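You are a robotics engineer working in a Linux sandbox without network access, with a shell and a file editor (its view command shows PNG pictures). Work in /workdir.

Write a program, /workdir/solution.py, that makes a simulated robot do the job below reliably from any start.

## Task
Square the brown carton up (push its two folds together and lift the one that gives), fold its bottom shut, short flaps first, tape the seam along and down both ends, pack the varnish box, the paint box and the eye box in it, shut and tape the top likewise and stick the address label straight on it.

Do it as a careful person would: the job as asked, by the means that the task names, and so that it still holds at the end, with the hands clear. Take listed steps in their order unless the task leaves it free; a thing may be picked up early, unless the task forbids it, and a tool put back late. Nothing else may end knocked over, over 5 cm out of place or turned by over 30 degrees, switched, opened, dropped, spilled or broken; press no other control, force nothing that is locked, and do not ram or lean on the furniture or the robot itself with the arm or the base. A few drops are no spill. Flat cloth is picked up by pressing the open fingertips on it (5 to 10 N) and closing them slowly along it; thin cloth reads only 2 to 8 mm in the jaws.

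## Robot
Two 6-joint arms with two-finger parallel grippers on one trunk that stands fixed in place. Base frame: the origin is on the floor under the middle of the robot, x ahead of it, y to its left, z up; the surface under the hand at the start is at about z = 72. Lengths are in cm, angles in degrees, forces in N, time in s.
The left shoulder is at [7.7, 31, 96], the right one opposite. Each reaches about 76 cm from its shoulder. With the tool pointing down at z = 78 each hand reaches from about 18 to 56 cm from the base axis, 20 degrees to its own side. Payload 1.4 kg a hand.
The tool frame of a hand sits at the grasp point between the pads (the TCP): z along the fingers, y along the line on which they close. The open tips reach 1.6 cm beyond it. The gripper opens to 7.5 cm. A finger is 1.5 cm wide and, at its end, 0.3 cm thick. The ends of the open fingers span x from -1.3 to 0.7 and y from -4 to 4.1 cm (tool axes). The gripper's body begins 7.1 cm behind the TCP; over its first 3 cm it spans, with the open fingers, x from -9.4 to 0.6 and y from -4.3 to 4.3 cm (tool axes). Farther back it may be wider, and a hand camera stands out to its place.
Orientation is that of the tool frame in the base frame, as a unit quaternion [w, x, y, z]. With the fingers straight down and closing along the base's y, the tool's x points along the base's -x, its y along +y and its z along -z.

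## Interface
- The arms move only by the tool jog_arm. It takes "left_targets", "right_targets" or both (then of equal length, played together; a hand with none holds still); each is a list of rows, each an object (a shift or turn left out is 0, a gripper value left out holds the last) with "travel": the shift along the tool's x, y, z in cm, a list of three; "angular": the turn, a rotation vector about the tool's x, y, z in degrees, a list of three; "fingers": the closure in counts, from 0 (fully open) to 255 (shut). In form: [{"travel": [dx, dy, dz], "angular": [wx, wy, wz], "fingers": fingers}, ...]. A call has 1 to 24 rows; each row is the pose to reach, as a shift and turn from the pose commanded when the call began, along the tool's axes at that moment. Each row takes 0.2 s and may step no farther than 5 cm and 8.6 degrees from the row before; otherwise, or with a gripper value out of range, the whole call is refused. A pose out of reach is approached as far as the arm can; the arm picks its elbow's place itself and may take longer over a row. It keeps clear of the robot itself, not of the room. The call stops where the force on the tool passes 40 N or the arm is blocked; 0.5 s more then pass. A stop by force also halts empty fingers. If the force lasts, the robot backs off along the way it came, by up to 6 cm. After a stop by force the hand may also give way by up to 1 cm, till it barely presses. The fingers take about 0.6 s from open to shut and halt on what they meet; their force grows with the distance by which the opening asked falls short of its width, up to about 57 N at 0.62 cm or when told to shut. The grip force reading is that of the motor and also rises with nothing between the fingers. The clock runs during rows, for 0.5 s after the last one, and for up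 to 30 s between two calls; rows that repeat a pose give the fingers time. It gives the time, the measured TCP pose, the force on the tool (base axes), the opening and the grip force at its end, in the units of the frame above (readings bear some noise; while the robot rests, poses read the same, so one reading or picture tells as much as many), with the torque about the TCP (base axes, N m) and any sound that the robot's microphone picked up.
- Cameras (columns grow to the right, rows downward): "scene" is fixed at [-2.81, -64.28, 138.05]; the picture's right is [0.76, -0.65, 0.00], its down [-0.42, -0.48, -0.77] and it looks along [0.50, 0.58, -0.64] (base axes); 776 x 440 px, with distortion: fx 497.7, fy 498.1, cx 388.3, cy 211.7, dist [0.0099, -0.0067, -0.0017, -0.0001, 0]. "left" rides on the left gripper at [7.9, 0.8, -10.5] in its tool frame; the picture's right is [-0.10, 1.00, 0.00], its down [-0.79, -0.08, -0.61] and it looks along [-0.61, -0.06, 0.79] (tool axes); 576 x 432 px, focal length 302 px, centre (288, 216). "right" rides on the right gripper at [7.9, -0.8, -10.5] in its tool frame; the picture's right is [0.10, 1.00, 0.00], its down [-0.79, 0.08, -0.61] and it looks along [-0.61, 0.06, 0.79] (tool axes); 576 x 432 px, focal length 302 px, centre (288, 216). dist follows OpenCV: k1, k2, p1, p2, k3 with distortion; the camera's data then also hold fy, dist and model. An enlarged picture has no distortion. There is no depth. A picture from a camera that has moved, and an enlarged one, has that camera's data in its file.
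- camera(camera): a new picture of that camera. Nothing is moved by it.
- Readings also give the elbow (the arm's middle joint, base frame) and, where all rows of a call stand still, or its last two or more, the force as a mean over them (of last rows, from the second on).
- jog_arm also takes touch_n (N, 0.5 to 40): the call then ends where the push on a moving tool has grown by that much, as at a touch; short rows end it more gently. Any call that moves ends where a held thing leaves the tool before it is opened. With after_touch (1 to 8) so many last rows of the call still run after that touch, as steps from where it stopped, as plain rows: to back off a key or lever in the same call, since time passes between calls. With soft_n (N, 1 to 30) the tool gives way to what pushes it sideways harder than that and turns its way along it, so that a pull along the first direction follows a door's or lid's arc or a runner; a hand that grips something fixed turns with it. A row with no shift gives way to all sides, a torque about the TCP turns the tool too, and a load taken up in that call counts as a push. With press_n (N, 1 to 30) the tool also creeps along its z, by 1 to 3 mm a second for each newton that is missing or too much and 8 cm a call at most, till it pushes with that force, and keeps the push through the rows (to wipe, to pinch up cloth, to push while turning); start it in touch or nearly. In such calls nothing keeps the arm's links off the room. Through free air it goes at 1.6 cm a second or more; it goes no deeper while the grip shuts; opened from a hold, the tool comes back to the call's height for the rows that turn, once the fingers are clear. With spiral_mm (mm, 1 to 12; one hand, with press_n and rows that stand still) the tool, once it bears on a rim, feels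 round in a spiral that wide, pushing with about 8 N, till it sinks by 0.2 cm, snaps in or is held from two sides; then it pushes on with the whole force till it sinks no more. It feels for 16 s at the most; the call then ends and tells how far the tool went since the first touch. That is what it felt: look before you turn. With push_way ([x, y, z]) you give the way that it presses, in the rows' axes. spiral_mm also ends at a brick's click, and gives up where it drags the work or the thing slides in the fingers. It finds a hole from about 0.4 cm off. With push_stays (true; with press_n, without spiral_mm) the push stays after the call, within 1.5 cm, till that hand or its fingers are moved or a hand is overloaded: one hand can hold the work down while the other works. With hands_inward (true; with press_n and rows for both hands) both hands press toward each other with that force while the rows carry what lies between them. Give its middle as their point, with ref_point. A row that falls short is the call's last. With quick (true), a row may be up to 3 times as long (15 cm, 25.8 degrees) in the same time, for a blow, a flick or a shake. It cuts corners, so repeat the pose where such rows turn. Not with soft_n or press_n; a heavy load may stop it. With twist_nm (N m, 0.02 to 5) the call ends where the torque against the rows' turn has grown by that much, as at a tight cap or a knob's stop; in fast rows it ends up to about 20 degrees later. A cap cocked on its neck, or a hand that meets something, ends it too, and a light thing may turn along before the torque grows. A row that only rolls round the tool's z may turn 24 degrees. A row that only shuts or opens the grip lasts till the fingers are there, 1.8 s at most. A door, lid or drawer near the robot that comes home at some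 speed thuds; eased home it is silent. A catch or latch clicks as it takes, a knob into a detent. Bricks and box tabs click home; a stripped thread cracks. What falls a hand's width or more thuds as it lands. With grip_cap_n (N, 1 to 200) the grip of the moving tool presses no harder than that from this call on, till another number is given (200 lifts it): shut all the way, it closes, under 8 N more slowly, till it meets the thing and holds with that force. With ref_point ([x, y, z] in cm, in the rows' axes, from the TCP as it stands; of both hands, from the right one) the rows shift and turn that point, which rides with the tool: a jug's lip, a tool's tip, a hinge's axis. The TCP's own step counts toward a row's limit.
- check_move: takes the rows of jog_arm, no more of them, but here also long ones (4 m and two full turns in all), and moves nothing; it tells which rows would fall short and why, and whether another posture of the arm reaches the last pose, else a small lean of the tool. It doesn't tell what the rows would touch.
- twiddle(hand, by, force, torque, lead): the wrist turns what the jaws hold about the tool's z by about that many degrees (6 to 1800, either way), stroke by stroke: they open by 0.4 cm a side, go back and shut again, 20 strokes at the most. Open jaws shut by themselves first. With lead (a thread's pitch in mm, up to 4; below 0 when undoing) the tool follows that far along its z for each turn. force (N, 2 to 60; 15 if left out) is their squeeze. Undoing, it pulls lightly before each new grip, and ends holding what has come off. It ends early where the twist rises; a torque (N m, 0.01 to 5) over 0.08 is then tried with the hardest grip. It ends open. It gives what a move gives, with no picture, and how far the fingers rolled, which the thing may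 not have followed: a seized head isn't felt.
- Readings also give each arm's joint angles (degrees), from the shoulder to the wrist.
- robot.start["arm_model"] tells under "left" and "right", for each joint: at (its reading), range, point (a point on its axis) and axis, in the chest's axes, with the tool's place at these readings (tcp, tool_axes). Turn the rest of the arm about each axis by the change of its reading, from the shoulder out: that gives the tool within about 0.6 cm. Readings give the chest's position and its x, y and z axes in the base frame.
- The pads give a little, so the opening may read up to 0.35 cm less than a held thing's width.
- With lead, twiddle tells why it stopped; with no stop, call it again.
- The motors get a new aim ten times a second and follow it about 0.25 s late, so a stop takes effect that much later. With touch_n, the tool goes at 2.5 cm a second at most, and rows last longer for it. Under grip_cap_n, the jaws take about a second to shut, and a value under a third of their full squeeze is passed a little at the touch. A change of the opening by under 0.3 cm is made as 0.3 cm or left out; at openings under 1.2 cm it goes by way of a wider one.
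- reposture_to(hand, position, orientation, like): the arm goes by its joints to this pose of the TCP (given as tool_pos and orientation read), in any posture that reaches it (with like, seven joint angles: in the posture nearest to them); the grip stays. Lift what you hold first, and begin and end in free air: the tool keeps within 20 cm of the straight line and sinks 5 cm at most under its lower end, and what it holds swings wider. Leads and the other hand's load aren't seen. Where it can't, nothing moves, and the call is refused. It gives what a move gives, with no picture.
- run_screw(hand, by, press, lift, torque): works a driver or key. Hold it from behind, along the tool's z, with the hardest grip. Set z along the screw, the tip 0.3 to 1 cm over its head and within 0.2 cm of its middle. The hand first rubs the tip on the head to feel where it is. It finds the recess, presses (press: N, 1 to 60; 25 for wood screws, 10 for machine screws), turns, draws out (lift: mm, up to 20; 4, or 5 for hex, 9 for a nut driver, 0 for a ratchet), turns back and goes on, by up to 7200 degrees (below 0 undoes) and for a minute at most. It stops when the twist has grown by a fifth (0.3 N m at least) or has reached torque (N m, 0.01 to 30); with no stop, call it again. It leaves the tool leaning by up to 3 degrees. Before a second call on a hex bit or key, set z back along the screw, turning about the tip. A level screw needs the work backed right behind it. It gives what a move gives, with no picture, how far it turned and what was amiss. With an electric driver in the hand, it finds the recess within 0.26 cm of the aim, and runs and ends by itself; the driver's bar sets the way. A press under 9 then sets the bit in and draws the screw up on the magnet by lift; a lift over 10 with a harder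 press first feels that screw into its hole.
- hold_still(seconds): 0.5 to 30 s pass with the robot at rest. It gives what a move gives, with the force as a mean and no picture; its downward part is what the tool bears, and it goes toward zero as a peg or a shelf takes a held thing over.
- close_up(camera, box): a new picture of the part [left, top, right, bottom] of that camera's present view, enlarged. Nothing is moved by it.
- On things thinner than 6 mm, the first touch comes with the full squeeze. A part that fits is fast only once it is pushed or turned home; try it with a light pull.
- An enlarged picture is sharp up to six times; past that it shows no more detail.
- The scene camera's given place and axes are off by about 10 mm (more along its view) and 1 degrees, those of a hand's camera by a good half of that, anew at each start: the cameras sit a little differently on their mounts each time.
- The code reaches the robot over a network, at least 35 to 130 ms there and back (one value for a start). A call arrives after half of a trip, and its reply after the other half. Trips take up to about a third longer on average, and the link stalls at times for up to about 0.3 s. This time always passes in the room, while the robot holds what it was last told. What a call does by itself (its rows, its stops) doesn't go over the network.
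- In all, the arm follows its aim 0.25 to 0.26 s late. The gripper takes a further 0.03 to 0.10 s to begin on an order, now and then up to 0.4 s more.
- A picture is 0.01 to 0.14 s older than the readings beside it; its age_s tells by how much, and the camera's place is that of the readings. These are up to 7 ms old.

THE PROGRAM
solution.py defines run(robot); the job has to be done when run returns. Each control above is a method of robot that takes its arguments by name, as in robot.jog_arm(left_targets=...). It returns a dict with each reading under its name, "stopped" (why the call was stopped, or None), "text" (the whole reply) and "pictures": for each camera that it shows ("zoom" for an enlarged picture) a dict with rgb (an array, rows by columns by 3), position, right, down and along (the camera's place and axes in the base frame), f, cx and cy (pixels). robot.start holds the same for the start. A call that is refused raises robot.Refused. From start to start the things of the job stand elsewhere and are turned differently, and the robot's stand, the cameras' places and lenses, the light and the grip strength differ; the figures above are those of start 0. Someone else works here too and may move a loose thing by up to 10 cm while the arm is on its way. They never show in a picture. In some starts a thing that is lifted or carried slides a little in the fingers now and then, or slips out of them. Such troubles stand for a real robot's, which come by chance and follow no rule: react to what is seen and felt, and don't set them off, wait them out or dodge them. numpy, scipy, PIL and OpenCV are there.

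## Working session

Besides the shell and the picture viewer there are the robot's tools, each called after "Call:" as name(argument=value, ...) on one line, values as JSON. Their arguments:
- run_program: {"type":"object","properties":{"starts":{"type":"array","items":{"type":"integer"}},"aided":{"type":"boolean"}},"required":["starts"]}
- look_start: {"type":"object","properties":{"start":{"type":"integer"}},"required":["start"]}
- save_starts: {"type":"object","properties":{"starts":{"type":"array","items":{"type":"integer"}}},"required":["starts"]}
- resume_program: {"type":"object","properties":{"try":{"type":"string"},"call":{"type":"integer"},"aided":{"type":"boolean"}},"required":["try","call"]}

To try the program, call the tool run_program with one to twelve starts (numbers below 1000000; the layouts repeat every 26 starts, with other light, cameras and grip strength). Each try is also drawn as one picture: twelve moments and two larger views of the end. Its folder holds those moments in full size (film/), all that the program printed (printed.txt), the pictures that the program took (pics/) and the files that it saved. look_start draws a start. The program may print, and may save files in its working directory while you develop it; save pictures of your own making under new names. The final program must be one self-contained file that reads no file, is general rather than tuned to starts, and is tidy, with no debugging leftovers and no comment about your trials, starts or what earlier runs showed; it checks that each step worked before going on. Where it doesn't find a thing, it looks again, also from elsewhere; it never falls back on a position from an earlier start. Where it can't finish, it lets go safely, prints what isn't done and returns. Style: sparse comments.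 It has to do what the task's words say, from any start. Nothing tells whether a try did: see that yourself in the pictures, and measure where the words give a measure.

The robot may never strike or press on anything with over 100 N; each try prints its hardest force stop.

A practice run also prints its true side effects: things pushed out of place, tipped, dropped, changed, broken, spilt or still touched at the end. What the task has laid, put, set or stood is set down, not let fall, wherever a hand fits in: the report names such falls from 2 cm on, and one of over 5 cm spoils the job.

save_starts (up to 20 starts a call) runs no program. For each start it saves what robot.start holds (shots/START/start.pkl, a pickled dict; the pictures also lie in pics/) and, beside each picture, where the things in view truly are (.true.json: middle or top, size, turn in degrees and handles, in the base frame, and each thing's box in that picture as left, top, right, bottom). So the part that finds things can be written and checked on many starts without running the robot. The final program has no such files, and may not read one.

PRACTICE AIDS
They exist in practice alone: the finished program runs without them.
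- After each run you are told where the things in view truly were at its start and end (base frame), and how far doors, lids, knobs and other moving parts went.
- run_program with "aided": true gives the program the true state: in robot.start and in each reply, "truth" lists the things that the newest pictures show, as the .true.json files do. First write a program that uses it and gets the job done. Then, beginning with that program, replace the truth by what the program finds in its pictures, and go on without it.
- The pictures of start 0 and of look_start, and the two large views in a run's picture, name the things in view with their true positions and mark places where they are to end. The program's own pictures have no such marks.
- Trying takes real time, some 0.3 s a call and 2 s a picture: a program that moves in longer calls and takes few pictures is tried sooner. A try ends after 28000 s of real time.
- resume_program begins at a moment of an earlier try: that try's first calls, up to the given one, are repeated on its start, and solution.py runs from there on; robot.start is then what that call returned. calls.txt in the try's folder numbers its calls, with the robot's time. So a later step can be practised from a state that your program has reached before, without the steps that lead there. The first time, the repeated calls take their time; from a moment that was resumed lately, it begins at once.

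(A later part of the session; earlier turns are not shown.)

Call:
run_program(starts=[243,244,245,246,247,248,249,250,251,252,253])

```text
start 243: the program ran to its end; ended at 1773 s after 936 calls; force stops 0; side effects: order label is still touched; picture: runs/103_start243/film.png
truly, at the start (base frame, cm): varnish box middle [36.5, 29.6, 74.1], turned -94.0 degrees; brown carton inside top [45.1, -6.5, 79.8], turned -122.0 degrees; paint box middle [41.8, 12.4, 73.6], turned -89.0 degrees; eye box middle [48.6, 26.8, 73.4], turned 93.0 degrees; address label middle [51.1, 12.8, 79.5], turned -108.0 degrees; brown carton back bottom flap middle [33.4, -16.8, 73.1], turned to 0.0 degrees (shut 90.0, open 0.0); brown carton right bottom flap middle [32.1, -19.6, 72.4], turned to -0.0 degrees (shut 90.0, open 0.0); brown carton front bottom flap middle [41.4, -4.1, 72.2], turned to 0.0 degrees (shut 90.0, open 0.0); brown carton left bottom flap middle [43.3, -1.8, 72.8], turned to 0.0 degrees (shut 90.0, open 0.0); brown carton back wall middle [40.9, -21.5, 73.1], turned to 178.0 degrees (shut 90.0, open 0.0); brown carton right wall middle [39.3, -24.1, 72.4], turned to 2.0 degrees (shut 90.0, open 0.0); brown carton left wall middle [50.5, -6.3, 72.8], turned to 2.0 degrees (shut 90.0, open 0.0); label feeder middle [53.5, 12.0, 75.7], turned -108.0 degrees; brown carton back top flap middle [48.5, -26.3, 73.1], turned to 0.0 degrees (shut 90.0, open 0.0); brown carton right top flap middle [46.5, -28.6, 72.4], turned to -0.0 degrees (shut 90.0, open 0.0); brown carton front top flap middle [56.4, -13.6, 72.2], turned to 0.0 degrees (shut 90.0, open 0.0)
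truly, at the end (base frame, cm): brown carton middle [47.6, -18.4, 77.2], turned -95.0 degrees; address label middle [26.0, 43.4, 99.1], turned -144.0 degrees; brown carton right top flap middle [39.3, -24.6, 81.9], turned to 89.9 degrees (shut 90.0, open 0.0); brown carton right wall middle [39.0, -28.4, 77.2], turned to 89.9 degrees (shut 90.0, open 0.0); brown carton back top flap middle [36.1, -17.4, 82.3], turned to 90.2 degrees (shut 90.0, open 0.0); brown carton back wall middle [32.3, -17.1, 77.2], turned to 90.1 degrees (shut 90.0, open 0.0); brown carton front top flap middle [43.8, -18.1, 82.3], turned to 90.3 degrees (shut 90.0, open 0.0); red tape gun middle [40.5, -60.6, 74.9], turned 5.0 degrees; brown carton left top flap middle [40.5, -10.9, 81.9], turned to 89.9 degrees (shut 90.0, open 0.0)
truly, parts that move: brown carton back bottom flap turns from 90 (shut) to 0 (open) degrees: 0 at the start, -1.9 to 90.3 on the way, 90 at the end; brown carton right bottom flap turns from 90 (shut) to 0 (open) degrees: -0 at the start, -0 to 105.7 on the way, 89.7 at the end; brown carton front bottom flap turns from 90 (shut) to 0 (open) degrees: 0 at the start, -2 to 90.3 on the way, 90 at the end; brown carton left bottom flap turns from 90 (shut) to 0 (open) degrees: 0 at the start, 0 to 111.7 on the way, 89.7 at the end; brown carton back wall turns from 90 (shut) to 0 (open) degrees: 178 at the start, 45 to 178 on the way, 90.1 at the end; brown carton right wall turns from 90 (shut) to 0 (open) degrees: 2 at the start, 2 to 135 on the way, 89.9 at the end; brown carton left wall turns from 90 (shut) to 0 (open) degrees: 2 at the start, 2 to 135 on the way, 89.9 at the end; brown carton back top flap turns from 90 (shut) to 0 (open) degrees: 0 at the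 start, -1.5 to 90.3 on the way, 90.2 at the end
Taking stock, because the carton has been moved.
Taking stock, because the carton has been moved.
Taking stock, because the carton has been moved.
Taking stock, because the carton has been moved.
Taking stock, because the carton has been moved.
Taking stock, because the carton has been moved.
Taking stock, because the carton has been moved.
Taking stock, because the carton has been moved.
Not done, because the carton has been moved: stick the label on; put the tape gun back

start 244: the program ran to its end; ended at 1775 s after 950 calls; force stops 0; side effects: none; picture: runs/103_start244/film.png
truly, at the start (base frame, cm): varnish box middle [31.1, 16.1, 74.1], turned -85.0 degrees; brown carton inside top [35.2, -13.7, 79.8], turned -92.0 degrees; paint box middle [51.0, 11.6, 73.6], turned 73.0 degrees; eye box middle [42.2, 13.2, 73.4], turned -93.0 degrees; address label middle [48.9, 28.0, 79.5], turned -102.0 degrees; brown carton left wall middle [39.8, -10.8, 72.8], turned to 2.0 degrees (shut 90.0, open 0.0); brown carton left bottom flap middle [31.3, -10.5, 72.8], turned to 0.0 degrees (shut 90.0, open 0.0); brown carton front bottom flap middle [30.8, -13.5, 72.2], turned to 0.0 degrees (shut 90.0, open 0.0); brown carton left top flap middle [48.3, -11.2, 72.8], turned to 0.0 degrees (shut 90.0, open 0.0); brown carton back wall middle [39.1, -28.8, 73.1], turned to 178.0 degrees (shut 90.0, open 0.0); brown carton front top flap middle [48.6, -14.2, 72.2], turned to 0.0 degrees (shut 90.0, open 0.0); brown carton back bottom flap middle [30.2, -28.5, 73.1], turned to 0.0 degrees (shut 90.0, open 0.0); brown carton back top flap middle [47.9, -29.2, 73.1], turned to 0.0 degrees (shut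 90.0, open 0.0); gift tray middle [25.3, 65.0, 73.7], turned -90.0 degrees; leaflet middle [70.6, -8.4, 85.3], turned -92.0 degrees; folded yellow t-shirt middle [46.5, 64.5, 75.0], turned -89.0 degrees
truly, at the end (base frame, cm): address label middle [34.2, -12.2, 82.5], turned 169.0 degrees; brown carton right wall middle [35.3, -22.5, 77.2], turned to 89.7 degrees (shut 90.0, open 0.0); gift tray middle [25.3, 65.0, 73.7], turned -90.0 degrees; brown carton back top flap middle [33.6, -11.3, 82.3], turned to 90.2 degrees (shut 90.0, open 0.0); brown carton front top flap middle [41.2, -12.8, 82.3], turned to 90.2 degrees (shut 90.0, open 0.0); red tape gun middle [48.8, -49.8, 74.9], turned 0.0 degrees; brown carton back wall middle [29.9, -10.5, 77.2], turned to 90.3 degrees (shut 90.0, open 0.0); label feeder middle [51.4, 27.5, 75.7], turned -102.0 degrees; folded yellow t-shirt middle [46.5, 64.5, 75.0], turned -89.0 degrees
truly, parts that move: brown carton left wall turns from 90 (shut) to 0 (open) degrees: 2 at the start, 2 to 135 on the way, 89.7 at the end; brown carton left bottom flap turns from 90 (shut) to 0 (open) degrees: 0 at the start, 0 to 112.3 on the way, 89.7 at the end; brown carton front bottom flap turns from 90 (shut) to 0 (open) degrees: 0 at the start, -2 to 90.3 on the way, 90 at the end; brown carton left top flap turns from 90 (shut) to 0 (open) degrees: 0 at the start, -0.6 to 106 on the way, 89.9 at the end; brown carton back wall turns from 90 (shut) to 0 (open) degrees: 178 at the start, 45 to 178 on the way, 90.3 at the end; brown carton front top flap turns from 90 (shut) to 0 (open) degrees: 0 at the start, -2.2 to 90.3 on the way, 90.2 at the end; brown carton back bottom flap turns from 90 (shut) to 0 (open) degrees: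 0 at the start, -1.1 to 90.3 on the way, 90 at the end; brown carton back top flap turns from 90 (shut) to 0 (open) degrees: 0 at the start, -1.6 to 90.3 on the way, 90.2 at the end
Taking stock, because the paint box has slipped out of the fingers.
Taking stock, because the tape gun has slipped out of the fingers.

start 245: the program ran to its end; ended at 1685 s after 871 calls; force stops 0; side effects: none; picture: runs/103_start245/film.png
truly, at the start (base frame, cm): brown carton middle [36.2, -22.4, 72.2], turned -78.0 degrees; varnish box middle [29.5, -2.9, 74.1], turned -179.0 degrees; brown carton inside top [31.8, -23.3, 79.8], turned -78.0 degrees; paint box middle [36.2, 22.4, 73.6], turned -175.0 degrees; eye box middle [43.4, -0.1, 73.4], turned -81.0 degrees; address label middle [52.6, 3.8, 79.5], turned -76.0 degrees; brown carton back bottom flap middle [30.6, -38.9, 73.1], turned to 0.0 degrees (shut 90.0, open 0.0); brown carton back wall middle [39.3, -37.0, 73.1], turned to 178.0 degrees (shut 90.0, open 0.0); label feeder middle [55.1, 4.5, 75.7], turned -76.0 degrees; brown carton front bottom flap middle [27.5, -24.2, 72.2], turned to 0.0 degrees (shut 90.0, open 0.0); brown carton left bottom flap middle [27.2, -21.2, 72.8], turned to 0.0 degrees (shut 90.0, open 0.0); brown carton right bottom flap middle [31.6, -41.7, 72.4], turned to -0.0 degrees (shut 90.0, open 0.0); brown carton left wall middle [35.5, -19.4, 72.8], turned to 2.0 degrees (shut 90.0, open 0.0); brown carton right wall middle [39.9, -40.0, 72.4], turned to 2.0 degrees (shut 90.0, open 0.0); brown carton back top flap middle [48.0, -35.2, 73.1], turned to 0.0 degrees (shut 90.0, open 0.0); brown carton front top flap middle [44.8, -20.5, 72.2], turned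 to 0.0 degrees (shut 90.0, open 0.0)
truly, at the end (base frame, cm): brown carton middle [47.1, -19.5, 77.2], turned -78.0 degrees; address label middle [36.7, -21.7, 82.5], turned -168.0 degrees; brown carton right top flap middle [41.1, -27.9, 81.9], turned to 89.9 degrees (shut 90.0, open 0.0); brown carton back top flap middle [35.8, -22.0, 82.3], turned to 90.2 degrees (shut 90.0, open 0.0); brown carton back wall middle [32.1, -22.8, 77.2], turned to 90.2 degrees (shut 90.0, open 0.0); brown carton right wall middle [41.8, -31.6, 77.2], turned to 89.8 degrees (shut 90.0, open 0.0); gift tray middle [20.3, 55.0, 73.7], turned -90.0 degrees; brown carton front top flap middle [43.4, -20.3, 82.3], turned to 90.2 degrees (shut 90.0, open 0.0); folded yellow t-shirt middle [41.5, 54.5, 75.0], turned -89.0 degrees; folded blue t-shirt middle [40.7, 54.9, 73.0], turned -91.0 degrees; red tape gun middle [46.6, -59.1, 74.9], turned -11.0 degrees; brown carton front bottom flap middle [43.4, -20.3, 72.2], turned to 90.0 degrees (shut 90.0, open 0.0); brown carton left wall middle [37.4, -10.7, 77.2], turned to 89.8 degrees (shut 90.0, open 0.0)
truly, parts that move: brown carton back bottom flap turns from 90 (shut) to 0 (open) degrees: 0 at the start, -2 to 90.3 on the way, 90 at the end; brown carton back wall turns from 90 (shut) to 0 (open) degrees: 178 at the start, 45 to 178 on the way, 90.2 at the end; brown carton front bottom flap turns from 90 (shut) to 0 (open) degrees: 0 at the start, -2.3 to 90.3 on the way, 90 at the end; brown carton left bottom flap turns from 90 (shut) to 0 (open) degrees: 0 at the start, 0 to 112.9 on the way, 89.7 at the end; brown carton right bottom flap turns from 90 (shut) to 0 (open) degrees: -0 at the start, -0 to 106.7 on the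 way, 89.7 at the end; brown carton left wall turns from 90 (shut) to 0 (open) degrees: 2 at the start, 2 to 135 on the way, 89.8 at the end; brown carton right wall turns from 90 (shut) to 0 (open) degrees: 2 at the start, 2 to 135 on the way, 89.8 at the end; brown carton back top flap turns from 90 (shut) to 0 (open) degrees: 0 at the start, 0 to 90.3 on the way, 90.2 at the end

start 246: the program ran to its end; ended at 1514 s after 832 calls; force stops 0; side effects: none; picture: runs/103_start246/film.png
truly, at the start (base frame, cm): brown carton middle [43.1, -21.7, 72.2], turned -89.0 degrees; varnish box middle [35.6, 11.2, 74.1], turned 140.0 degrees; brown carton inside top [38.7, -21.8, 79.8], turned -89.0 degrees; paint box middle [40.3, -2.4, 73.6], turned -154.0 degrees; eye box middle [38.3, 23.2, 73.4], turned 108.0 degrees; address label middle [60.3, 7.0, 79.5], turned -90.0 degrees; brown carton front bottom flap middle [34.3, -21.9, 72.2], turned to 0.0 degrees (shut 90.0, open 0.0); brown carton left bottom flap middle [34.6, -18.8, 72.8], turned to 0.0 degrees (shut 90.0, open 0.0); brown carton left wall middle [43.1, -18.7, 72.8], turned to 2.0 degrees (shut 90.0, open 0.0); brown carton back bottom flap middle [34.5, -36.8, 73.1], turned to 0.0 degrees (shut 90.0, open 0.0); brown carton back wall middle [43.4, -36.7, 73.1], turned to 178.0 degrees (shut 90.0, open 0.0); brown carton right bottom flap middle [34.9, -39.9, 72.4], turned to -0.0 degrees (shut 90.0, open 0.0); brown carton right wall middle [43.4, -39.8, 72.4], turned to 2.0 degrees (shut 90.0, open 0.0); brown carton left top flap middle [51.6, -18.6, 72.8], turned to 0.0 degrees (shut 90.0, open 0.0); brown carton front top flap middle [52.0, -21.6, 72.2], turned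 to 0.0 degrees (shut 90.0, open 0.0); brown carton back top flap middle [52.2, -36.6, 73.1], turned to 0.0 degrees (shut 90.0, open 0.0)
truly, at the end (base frame, cm): brown carton middle [47.3, -16.1, 77.2], turned -100.0 degrees; address label middle [36.7, -14.4, 82.5], turned 170.0 degrees; brown carton right top flap middle [38.5, -21.5, 81.9], turned to 89.9 degrees (shut 90.0, open 0.0); brown carton right wall middle [37.9, -25.3, 77.2], turned to 89.9 degrees (shut 90.0, open 0.0); brown carton back top flap middle [36.0, -14.1, 82.3], turned to 90.2 degrees (shut 90.0, open 0.0); brown carton front top flap middle [43.6, -15.4, 82.3], turned to 90.2 degrees (shut 90.0, open 0.0); brown carton back wall middle [32.2, -13.4, 77.2], turned to 90.1 degrees (shut 90.0, open 0.0); folded yellow t-shirt middle [51.5, 54.6, 75.0], turned -89.0 degrees; folded blue t-shirt middle [50.7, 54.9, 73.0], turned -91.0 degrees
truly, parts that move: brown carton front bottom flap turns from 90 (shut) to 0 (open) degrees: 0 at the start, -2.7 to 90.3 on the way, 90 at the end; brown carton left bottom flap turns from 90 (shut) to 0 (open) degrees: 0 at the start, 0 to 122.5 on the way, 89.7 at the end; brown carton left wall turns from 90 (shut) to 0 (open) degrees: 2 at the start, 2 to 135 on the way, 89.9 at the end; brown carton back bottom flap turns from 90 (shut) to 0 (open) degrees: 0 at the start, -4.3 to 90.3 on the way, 90 at the end; brown carton back wall turns from 90 (shut) to 0 (open) degrees: 178 at the start, 45 to 178 on the way, 90.1 at the end; brown carton right bottom flap turns from 90 (shut) to 0 (open) degrees: -0 at the start, -0 to 113.2 on the way, 89.7 at the end; brown carton right wall turns from 90 (shut) to 0 (open) degrees: 2 at the start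, 2 to 135 on the way, 89.9 at the end; brown carton left top flap turns from 90 (shut) to 0 (open) degrees: 0 at the start, 0 to 103.7 on the way, 89.9 at the end

start 247: the program ran to its end; ended at 1496 s after 808 calls; force stops 0; side effects: none; picture: runs/103_start247/film.png
truly, at the start (base frame, cm): brown carton middle [36.3, -5.7, 72.2], turned -80.0 degrees; varnish box middle [31.8, 23.4, 74.1], turned -7.0 degrees; brown carton inside top [31.9, -6.5, 79.8], turned -80.0 degrees; paint box middle [39.4, 12.9, 73.6], turned 85.0 degrees; eye box middle [43.6, 26.8, 73.4], turned -158.0 degrees; address label middle [57.8, 16.0, 79.5], turned -79.0 degrees; brown carton left bottom flap middle [27.4, -4.2, 72.8], turned to 0.0 degrees (shut 90.0, open 0.0); brown carton left wall middle [35.8, -2.8, 72.8], turned to 2.0 degrees (shut 90.0, open 0.0); brown carton front bottom flap middle [27.5, -7.2, 72.2], turned to 0.0 degrees (shut 90.0, open 0.0); brown carton left top flap middle [44.2, -1.3, 72.8], turned to 0.0 degrees (shut 90.0, open 0.0); brown carton back bottom flap middle [30.0, -22.0, 73.1], turned to 0.0 degrees (shut 90.0, open 0.0); brown carton back wall middle [38.8, -20.5, 73.1], turned to 178.0 degrees (shut 90.0, open 0.0); brown carton front top flap middle [45.1, -4.2, 72.2], turned to 0.0 degrees (shut 90.0, open 0.0); brown carton right bottom flap middle [30.9, -24.9, 72.4], turned to -0.0 degrees (shut 90.0, open 0.0); brown carton right wall middle [39.3, -23.5, 72.4], turned to 2.0 degrees (shut 90.0, open 0.0); brown carton back top flap middle [47.6, -19.0, 73.1], turned to 0.0 degrees (shut 90.0, open 0.0)
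truly, at the end (base frame, cm): address label middle [36.0, -12.1, 82.5], turned 178.0 degrees; brown carton back top flap middle [35.1, -11.9, 82.3], turned to 90.2 degrees (shut 90.0, open 0.0); brown carton back wall middle [31.2, -11.6, 77.2], turned to 90.4 degrees (shut 90.0, open 0.0)
truly, parts that move: brown carton left bottom flap turns from 90 (shut) to 0 (open) degrees: 0 at the start, 0 to 109.8 on the way, 89.7 at the end; brown carton left wall turns from 90 (shut) to 0 (open) degrees: 2 at the start, 2 to 135 on the way, 89.6 at the end; brown carton front bottom flap turns from 90 (shut) to 0 (open) degrees: 0 at the start, -1.7 to 90.3 on the way, 90 at the end; brown carton left top flap turns from 90 (shut) to 0 (open) degrees: 0 at the start, -1.5 to 108.4 on the way, 89.9 at the end; brown carton back bottom flap turns from 90 (shut) to 0 (open) degrees: 0 at the start, -5.1 to 90.3 on the way, 90.1 at the end; brown carton back wall turns from 90 (shut) to 0 (open) degrees: 178 at the start, 45 to 178 on the way, 90.4 at the end; brown carton front top flap turns from 90 (shut) to 0 (open) degrees: 0 at the start, -2.6 to 90.3 on the way, 90.2 at the end; brown carton right bottom flap turns from 90 (shut) to 0 (open) degrees: -0 at the start, -0 to 111.2 on the way, 89.7 at the end

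start 248: the program ran to its end; ended at 1601 s after 842 calls; force stops 0; side effects: none; picture: runs/103_start248/film.png
truly, at the start (base frame, cm): brown carton middle [39.7, -0.2, 72.2], turned -98.0 degrees; varnish box middle [27.3, 18.0, 74.1], turned -90.0 degrees; brown carton inside top [35.3, 0.4, 79.8], turned -98.0 degrees; paint box middle [35.8, 18.0, 73.6], turned -90.0 degrees; eye box middle [38.3, 27.7, 73.4], turned -127.0 degrees; address label middle [50.3, 22.0, 79.5], turned -90.0 degrees; brown carton front bottom flap middle [30.9, 1.0, 72.2], turned to 0.0 degrees (shut 90.0, open 0.0); brown carton back bottom flap middle [28.8, -13.9, 73.1], turned to 0.0 degrees (shut 90.0, open 0.0); brown carton left bottom flap middle [31.7, 3.9, 72.8], turned to 0.0 degrees (shut 90.0, open 0.0); brown carton right bottom flap middle [28.8, -16.9, 72.4], turned to -0.0 degrees (shut 90.0, open 0.0); label feeder middle [52.9, 22.0, 75.7], turned -90.0 degrees; brown carton back wall middle [37.6, -15.1, 73.1], turned to 178.0 degrees (shut 90.0, open 0.0); brown carton left wall middle [40.1, 2.7, 72.8], turned to 2.0 degrees (shut 90.0, open 0.0); brown carton right wall middle [37.2, -18.1, 72.4], turned to 2.0 degrees (shut 90.0, open 0.0); brown carton left top flap middle [48.5, 1.6, 72.8], turned to 0.0 degrees (shut 90.0, open 0.0); brown carton front top flap middle [48.5, -1.5, 72.2], turned to 0.0 degrees (shut 90.0, open 0.0)
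truly, at the end (base frame, cm): brown carton middle [46.2, -12.7, 77.2], turned -99.0 degrees; address label middle [35.6, -11.2, 82.5], turned 172.0 degrees; red tape gun middle [40.7, -44.3, 74.9], turned 10.0 degrees; brown carton right top flap middle [37.6, -18.4, 81.9], turned to 89.9 degrees (shut 90.0, open 0.0); brown carton right wall middle [37.0, -22.2, 77.2], turned to 89.8 degrees (shut 90.0, open 0.0); brown carton back top flap middle [34.8, -11.1, 82.3], turned to 90.2 degrees (shut 90.0, open 0.0); gift tray middle [20.3, 70.0, 73.7], turned -90.0 degrees; brown carton front top flap middle [42.4, -12.2, 82.3], turned to 90.2 degrees (shut 90.0, open 0.0); brown carton back wall middle [31.0, -10.5, 77.2], turned to 90.2 degrees (shut 90.0, open 0.0); folded yellow t-shirt middle [41.6, 69.5, 75.0], turned -89.0 degrees
truly, parts that move: brown carton front bottom flap turns from 90 (shut) to 0 (open) degrees: 0 at the start, -0.9 to 90.3 on the way, 90 at the end; brown carton back bottom flap turns from 90 (shut) to 0 (open) degrees: 0 at the start, -0.8 to 90.3 on the way, 90 at the end; brown carton left bottom flap turns from 90 (shut) to 0 (open) degrees: 0 at the start, 0 to 111.5 on the way, 89.7 at the end; brown carton right bottom flap turns from 90 (shut) to 0 (open) degrees: -0 at the start, -0 to 111.1 on the way, 89.7 at the end; brown carton back wall turns from 90 (shut) to 0 (open) degrees: 178 at the start, 45 to 178 on the way, 90.2 at the end; brown carton left wall turns from 90 (shut) to 0 (open) degrees: 2 at the start, 2 to 135 on the way, 89.8 at the end; brown carton right wall turns from 90 (shut) to 0 (open) degrees: 2 at the start, 2 to 135 on the way, 89.8 at the end; brown carton left top flap turns from 90 (shut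) to 0 (open) degrees: 0 at the start, -0.4 to 109.8 on the way, 89.9 at the end

start 249: the program ran to its end; ended at 1483 s after 799 calls; force stops 0; side effects: none; picture: runs/103_start249/film.png
truly, at the start (base frame, cm): brown carton middle [46.9, -17.4, 72.2], turned -89.0 degrees; varnish box middle [40.9, 2.4, 74.1], turned -89.0 degrees; brown carton inside top [42.4, -17.5, 79.8], turned -89.0 degrees; paint box middle [55.0, 10.5, 73.6], turned 170.0 degrees; eye box middle [44.9, 22.5, 73.4], turned -134.0 degrees; address label middle [67.8, 10.3, 79.5], turned -119.0 degrees; brown carton back bottom flap middle [38.3, -32.6, 73.1], turned to 0.0 degrees (shut 90.0, open 0.0); brown carton front bottom flap middle [38.0, -17.6, 72.2], turned to 0.0 degrees (shut 90.0, open 0.0); brown carton left bottom flap middle [38.4, -14.6, 72.8], turned to 0.0 degrees (shut 90.0, open 0.0); brown carton back wall middle [47.1, -32.4, 73.1], turned to 178.0 degrees (shut 90.0, open 0.0); brown carton left wall middle [46.9, -14.4, 72.8], turned to 2.0 degrees (shut 90.0, open 0.0); brown carton back top flap middle [56.0, -32.3, 73.1], turned to 0.0 degrees (shut 90.0, open 0.0); brown carton front top flap middle [55.8, -17.3, 72.2], turned to 0.0 degrees (shut 90.0, open 0.0); brown carton left top flap middle [55.3, -14.3, 72.8], turned to 0.0 degrees (shut 90.0, open 0.0); gift tray middle [35.3, 60.0, 73.7], turned -90.0 degrees; folded yellow t-shirt middle [56.5, 59.5, 75.0], turned -89.0 degrees
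truly, at the end (base frame, cm): brown carton middle [49.1, -12.6, 77.2], turned -106.0 degrees; address label middle [38.7, -9.9, 82.5], turned 163.0 degrees; brown carton right top flap middle [39.9, -17.1, 81.9], turned to 89.9 degrees (shut 90.0, open 0.0); brown carton right wall middle [38.8, -20.8, 77.2], turned to 89.9 degrees (shut 90.0, open 0.0); brown carton back top flap middle [38.0, -9.5, 82.3], turned to 90.2 degrees (shut 90.0, open 0.0); brown carton front top flap middle [45.5, -11.6, 82.3], turned to 90.2 degrees (shut 90.0, open 0.0); brown carton back wall middle [34.4, -8.4, 77.2], turned to 90.1 degrees (shut 90.0, open 0.0)
truly, parts that move: brown carton back bottom flap turns from 90 (shut) to 0 (open) degrees: 0 at the start, -0.6 to 90.3 on the way, 90.1 at the end; brown carton front bottom flap turns from 90 (shut) to 0 (open) degrees: 0 at the start, -0.8 to 90.3 on the way, 90 at the end; brown carton left bottom flap turns from 90 (shut) to 0 (open) degrees: 0 at the start, 0 to 111.9 on the way, 89.7 at the end; brown carton back wall turns from 90 (shut) to 0 (open) degrees: 178 at the start, 45 to 178 on the way, 90.1 at the end; brown carton left wall turns from 90 (shut) to 0 (open) degrees: 2 at the start, 2 to 135 on the way, 89.9 at the end; brown carton back top flap turns from 90 (shut) to 0 (open) degrees: 0 at the start, -1.5 to 90.3 on the way, 90.2 at the end; brown carton front top flap turns from 90 (shut) to 0 (open) degrees: 0 at the start, -2 to 90.3 on the way, 90.2 at the end; brown carton left top flap turns from 90 (shut) to 0 (open) degrees: 0 at the start, -0.5 to 109.1 on the way, 89.9 at the end

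start 250: the program ran to its end; ended at 1624 s after 845 calls; force stops 0; side effects: none; picture: runs/103_start250/film.png
truly, at the start (base frame, cm): brown carton middle [45.9, -14.9, 72.2], turned -92.0 degrees; varnish box middle [44.3, 14.1, 74.1], turned 21.0 degrees; brown carton inside top [41.4, -14.8, 79.8], turned -92.0 degrees; paint box middle [41.7, 5.4, 73.6], turned 4.0 degrees; eye box middle [37.9, 28.9, 73.4], turned -117.0 degrees; address label middle [64.6, 15.3, 79.5], turned -107.0 degrees; brown carton left bottom flap middle [37.5, -11.6, 72.8], turned to 0.0 degrees (shut 90.0, open 0.0); brown carton front bottom flap middle [37.0, -14.6, 72.2], turned to 0.0 degrees (shut 90.0, open 0.0); brown carton left wall middle [46.0, -11.9, 72.8], turned to 2.0 degrees (shut 90.0, open 0.0); brown carton back bottom flap middle [36.5, -29.6, 73.1], turned to 0.0 degrees (shut 90.0, open 0.0); brown carton back wall middle [45.4, -29.9, 73.1], turned to 178.0 degrees (shut 90.0, open 0.0); brown carton right bottom flap middle [36.8, -32.7, 72.4], turned to -0.0 degrees (shut 90.0, open 0.0); brown carton left top flap middle [54.5, -12.2, 72.8], turned to 0.0 degrees (shut 90.0, open 0.0); brown carton right wall middle [45.3, -33.0, 72.4], turned to 2.0 degrees (shut 90.0, open 0.0); brown carton front top flap middle [54.8, -15.2, 72.2], turned to 0.0 degrees (shut 90.0, open 0.0); brown carton back top flap middle [54.3, -30.2, 73.1], turned to 0.0 degrees (shut 90.0, open 0.0)
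truly, at the end (base frame, cm): brown carton middle [46.6, -11.5, 77.2], turned -96.0 degrees; address label middle [35.9, -10.8, 82.5], turned 174.0 degrees; brown carton right top flap middle [38.3, -17.5, 81.9], turned to 89.9 degrees (shut 90.0, open 0.0); brown carton right wall middle [37.9, -21.3, 77.2], turned to 89.9 degrees (shut 90.0, open 0.0); gift tray middle [30.3, 65.0, 73.7], turned -90.0 degrees; brown carton back top flap middle [35.1, -10.3, 82.3], turned to 90.2 degrees (shut 90.0, open 0.0); brown carton back wall middle [31.3, -9.9, 77.2], turned to 90.1 degrees (shut 90.0, open 0.0); brown carton front top flap middle [42.8, -11.1, 82.3], turned to 90.2 degrees (shut 90.0, open 0.0)
truly, parts that move: brown carton left bottom flap turns from 90 (shut) to 0 (open) degrees: 0 at the start, 0 to 108 on the way, 89.7 at the end; brown carton front bottom flap turns from 90 (shut) to 0 (open) degrees: 0 at the start, -1 to 90.3 on the way, 90 at the end; brown carton left wall turns from 90 (shut) to 0 (open) degrees: 2 at the start, 2 to 135 on the way, 89.9 at the end; brown carton back bottom flap turns from 90 (shut) to 0 (open) degrees: 0 at the start, -1.1 to 90.3 on the way, 90 at the end; brown carton back wall turns from 90 (shut) to 0 (open) degrees: 178 at the start, 45 to 178 on the way, 90.1 at the end; brown carton right bottom flap turns from 90 (shut) to 0 (open) degrees: -0 at the start, -0 to 113.1 on the way, 89.7 at the end; brown carton left top flap turns from 90 (shut) to 0 (open) degrees: 0 at the start, -0.3 to 102.5 on the way, 89.9 at the end; brown carton right wall turns from 90 (shut) to 0 (open) degrees: 2 at the start, 2 to 135 on the way, 89.9 at the end

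start 251: the program ran to its end; ended at 1504 s after 820 calls; force stops 0; side effects: none; picture: runs/103_start251/film.png
truly, at the start (base frame, cm): brown carton middle [44.2, -21.9, 72.2], turned -89.0 degrees; varnish box middle [30.0, -2.8, 74.1], turned -49.0 degrees; brown carton inside top [39.7, -21.9, 79.8], turned -89.0 degrees; paint box middle [42.0, -3.2, 73.6], turned -49.0 degrees; eye box middle [32.9, 14.6, 73.4], turned -34.0 degrees; address label middle [53.9, 5.5, 79.5], turned -100.0 degrees; folded yellow t-shirt middle [46.5, 54.5, 75.0], turned -89.0 degrees; folded blue t-shirt middle [45.7, 54.9, 73.0], turned -91.0 degrees; brown carton left bottom flap middle [35.6, -19.0, 72.8], turned to 0.0 degrees (shut 90.0, open 0.0); brown carton front bottom flap middle [35.3, -22.0, 72.2], turned to 0.0 degrees (shut 90.0, open 0.0); brown carton left wall middle [44.1, -18.8, 72.8], turned to 2.0 degrees (shut 90.0, open 0.0); brown carton back bottom flap middle [35.5, -37.0, 73.1], turned to 0.0 degrees (shut 90.0, open 0.0); brown carton back wall middle [44.4, -36.8, 73.1], turned to 178.0 degrees (shut 90.0, open 0.0); brown carton left top flap middle [52.6, -18.7, 72.8], turned to 0.0 degrees (shut 90.0, open 0.0); brown carton front top flap middle [53.1, -21.7, 72.2], turned to 0.0 degrees (shut 90.0, open 0.0); brown carton back top flap middle [53.3, -36.7, 73.1], turned to 0.0 degrees (shut 90.0, open 0.0)
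truly, at the end (base frame, cm): brown carton middle [46.7, -16.5, 77.2], turned -98.0 degrees; address label middle [36.1, -15.2, 82.5], turned 172.0 degrees; brown carton right top flap middle [38.2, -22.2, 81.9], turned to 89.9 degrees (shut 90.0, open 0.0); brown carton right wall middle [37.6, -26.0, 77.2], turned to 89.8 degrees (shut 90.0, open 0.0); brown carton back top flap middle [35.3, -14.9, 82.3], turned to 90.2 degrees (shut 90.0, open 0.0); brown carton front top flap middle [43.0, -16.0, 82.3], turned to 90.2 degrees (shut 90.0, open 0.0); brown carton back wall middle [31.5, -14.3, 77.2], turned to 90.2 degrees (shut 90.0, open 0.0); folded yellow t-shirt middle [46.5, 54.5, 75.0], turned -89.0 degrees; brown carton left top flap middle [40.1, -8.6, 81.9], turned to 89.9 degrees (shut 90.0, open 0.0); red tape gun middle [48.2, -62.4, 74.9], turned 20.0 degrees
truly, parts that move: brown carton left bottom flap turns from 90 (shut) to 0 (open) degrees: 0 at the start, 0 to 107.1 on the way, 89.7 at the end; brown carton front bottom flap turns from 90 (shut) to 0 (open) degrees: 0 at the start, -2.9 to 90.3 on the way, 90 at the end; brown carton left wall turns from 90 (shut) to 0 (open) degrees: 2 at the start, 2 to 135 on the way, 89.8 at the end; brown carton back bottom flap turns from 90 (shut) to 0 (open) degrees: 0 at the start, -1.2 to 90.3 on the way, 90 at the end; brown carton back wall turns from 90 (shut) to 0 (open) degrees: 178 at the start, 45 to 178 on the way, 90.2 at the end; brown carton left top flap turns from 90 (shut) to 0 (open) degrees: 0 at the start, -1.3 to 111.1 on the way, 89.9 at the end; brown carton front top flap turns from 90 (shut) to 0 (open) degrees: 0 at the start, -1.8 to 90.3 on the way, 90.2 at the end;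 brown carton back top flap turns from 90 (shut) to 0 (open) degrees: 0 at the start, -0.9 to 90.3 on the way, 90.2 at the end

start 252: the program ran to its end; ended at 1614 s after 850 calls; force stops 0; side effects: none; picture: runs/103_start252/film.png
truly, at the start (base frame, cm): brown carton middle [36.5, -6.1, 72.2], turned -65.0 degrees; varnish box middle [31.4, 13.3, 74.1], turned 88.0 degrees; brown carton inside top [32.5, -8.0, 79.8], turned -65.0 degrees; paint box middle [44.9, 14.2, 73.6], turned 138.0 degrees; eye box middle [31.9, 31.7, 73.4], turned 112.0 degrees; address label middle [50.2, 28.8, 79.5], turned -58.0 degrees; brown carton left bottom flap middle [27.5, -7.0, 72.8], turned to 0.0 degrees (shut 90.0, open 0.0); brown carton front bottom flap middle [28.5, -9.9, 72.2], turned to 0.0 degrees (shut 90.0, open 0.0); brown carton left wall middle [35.2, -3.4, 72.8], turned to 2.0 degrees (shut 90.0, open 0.0); brown carton left top flap middle [42.9, 0.2, 72.8], turned to 0.0 degrees (shut 90.0, open 0.0); label feeder middle [52.4, 30.2, 75.7], turned -58.0 degrees; brown carton front top flap middle [44.6, -2.4, 72.2], turned to 0.0 degrees (shut 90.0, open 0.0); brown carton back bottom flap middle [34.8, -23.5, 73.1], turned to 0.0 degrees (shut 90.0, open 0.0); brown carton back wall middle [42.9, -19.7, 73.1], turned to 178.0 degrees (shut 90.0, open 0.0); brown carton right bottom flap middle [36.4, -26.1, 72.4], turned to -0.0 degrees (shut 90.0, open 0.0); brown carton right wall middle [44.1, -22.5, 72.4], turned to 2.0 degrees (shut 90.0, open 0.0)
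truly, at the end (base frame, cm): brown carton middle [48.0, -19.5, 77.2], turned -79.0 degrees; address label middle [37.2, -21.8, 82.5], turned -170.0 degrees; brown carton right top flap middle [41.8, -27.8, 81.9], turned to 89.9 degrees (shut 90.0, open 0.0); brown carton back top flap middle [36.7, -21.8, 82.3], turned to 90.2 degrees (shut 90.0, open 0.0); brown carton back wall middle [33.0, -22.6, 77.2], turned to 90.3 degrees (shut 90.0, open 0.0); brown carton right wall middle [42.6, -31.5, 77.2], turned to 89.7 degrees (shut 90.0, open 0.0); brown carton front top flap middle [44.3, -20.3, 82.3], turned to 90.2 degrees (shut 90.0, open 0.0); gift tray middle [25.3, 70.0, 73.7], turned -90.0 degrees; label feeder middle [52.4, 30.2, 75.7], turned -58.0 degrees; red tape gun middle [53.3, -49.4, 74.9], turned 6.0 degrees
truly, parts that move: brown carton left bottom flap turns from 90 (shut) to 0 (open) degrees: 0 at the start, 0 to 111.9 on the way, 89.7 at the end; brown carton front bottom flap turns from 90 (shut) to 0 (open) degrees: 0 at the start, -2 to 90.3 on the way, 90 at the end; brown carton left wall turns from 90 (shut) to 0 (open) degrees: 2 at the start, 2 to 135 on the way, 89.7 at the end; brown carton left top flap turns from 90 (shut) to 0 (open) degrees: 0 at the start, -0.9 to 109.6 on the way, 89.9 at the end; brown carton front top flap turns from 90 (shut) to 0 (open) degrees: 0 at the start, -1.8 to 90.3 on the way, 90.2 at the end; brown carton back bottom flap turns from 90 (shut) to 0 (open) degrees: 0 at the start, -0.7 to 90.3 on the way, 90 at the end; brown carton back wall turns from 90 (shut) to 0 (open) degrees: 178 at the start, 45 to 178 on the way, 90.3 at the end; brown carton right bottom flap turns from 90 (shut)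 to 0 (open) degrees: -0 at the start, -0 to 106.3 on the way, 89.7 at the end

start 253: the program ran to its end; ended at 1756 s after 933 calls; force stops 1, the hardest at 42 N; side effects: none; picture: runs/103_start253/film.png
truly, at the start (base frame, cm): brown carton middle [43.3, -9.9, 72.2], turned -83.0 degrees; varnish box middle [45.2, 23.3, 74.1], turned -121.0 degrees; brown carton inside top [38.8, -10.5, 79.8], turned -83.0 degrees; paint box middle [43.2, 9.4, 73.6], turned 11.0 degrees; eye box middle [33.2, 12.4, 73.4], turned 169.0 degrees; address label middle [60.2, 12.8, 79.5], turned -55.0 degrees; brown carton back bottom flap middle [36.4, -25.9, 73.1], turned to 0.0 degrees (shut 90.0, open 0.0); brown carton front bottom flap middle [34.5, -11.0, 72.2], turned to 0.0 degrees (shut 90.0, open 0.0); brown carton left bottom flap middle [34.5, -8.0, 72.8], turned to 0.0 degrees (shut 90.0, open 0.0); brown carton back wall middle [45.2, -24.8, 73.1], turned to 178.0 degrees (shut 90.0, open 0.0); brown carton left wall middle [42.9, -6.9, 72.8], turned to 2.0 degrees (shut 90.0, open 0.0); brown carton back top flap middle [54.0, -23.6, 73.1], turned to 0.0 degrees (shut 90.0, open 0.0); brown carton front top flap middle [52.1, -8.8, 72.2], turned to 0.0 degrees (shut 90.0, open 0.0); brown carton left top flap middle [51.3, -5.8, 72.8], turned to 0.0 degrees (shut 90.0, open 0.0); label feeder middle [62.4, 14.3, 75.7], turned -55.0 degrees; leaflet middle [76.8, -20.9, 85.3], turned -96.0 degrees
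truly, at the end (base frame, cm): brown carton middle [47.5, -19.0, 77.2], turned -76.0 degrees; address label middle [36.9, -21.6, 82.5], turned -167.0 degrees; brown carton back top flap middle [36.2, -21.8, 82.3], turned to 90.2 degrees (shut 90.0, open 0.0); brown carton right top flap middle [41.6, -27.5, 81.9], turned to 89.9 degrees (shut 90.0, open 0.0); brown carton back wall middle [32.5, -22.7, 77.2], turned to 90.2 degrees (shut 90.0, open 0.0); brown carton right wall middle [42.5, -31.3, 77.2], turned to 89.8 degrees (shut 90.0, open 0.0); brown carton front top flap middle [43.8, -19.9, 82.3], turned to 90.2 degrees (shut 90.0, open 0.0); brown carton left top flap middle [38.4, -14.2, 81.9], turned to 89.9 degrees (shut 90.0, open 0.0); brown carton left wall middle [37.5, -10.5, 77.2], turned to 89.8 degrees (shut 90.0, open 0.0)
truly, parts that move: brown carton back bottom flap turns from 90 (shut) to 0 (open) degrees: 0 at the start, -0.8 to 90.3 on the way, 90 at the end; brown carton front bottom flap turns from 90 (shut) to 0 (open) degrees: 0 at the start, -1 to 90.3 on the way, 90 at the end; brown carton left bottom flap turns from 90 (shut) to 0 (open) degrees: 0 at the start, 0 to 107.4 on the way, 89.7 at the end; brown carton back wall turns from 90 (shut) to 0 (open) degrees: 178 at the start, 45 to 178 on the way, 90.2 at the end; brown carton left wall turns from 90 (shut) to 0 (open) degrees: 2 at the start, 2 to 135 on the way, 89.8 at the end; brown carton back top flap turns from 90 (shut) to 0 (open) degrees: 0 at the start, -0.5 to 90.3 on the way, 90.2 at the end; brown carton front top flap turns from 90 (shut) to 0 (open) degrees: 0 at the start, -3.9 to 90.3 on the way, 90.2 at the end; brown carton left top flap turns from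 90 (shut) to 0 (open) degrees: 0 at the start, 0 to 108.7 on the way, 89.9 at the end
Taking stock, because the right hand cannot reach its work.
```

```bash
cd /workdir; python3 tools/checks.py 103 >/dev/null 2>&1; cp /tmp/m.png /tmp/chk1.png; cp /tmp/m2.png /tmp/chk2.png; ls runs/103_start243/pics | grep png | sort -n | tail -52 | head -22 | tr '\n' ' '; echo; grep -n -i -E "stop|force" runs/103_start253/calls.txt | head -5 | cut -c1-250; cat runs/103_start253/printed.txt
```

```text
814_left.png 815_right.png 816_scene.png 825_left.png 826_right.png 827_scene.png 830_left.png 833_right.png 837_left.png 838_scene.png 847_right.png 848_scene.png 857_left.png 858_right.png 859_scene.png 862_right.png 863_scene.png 872_left.png 873_right.png 874_scene.png 877_right.png 878_scene.png 
Taking stock, because the right hand cannot reach its work.
```

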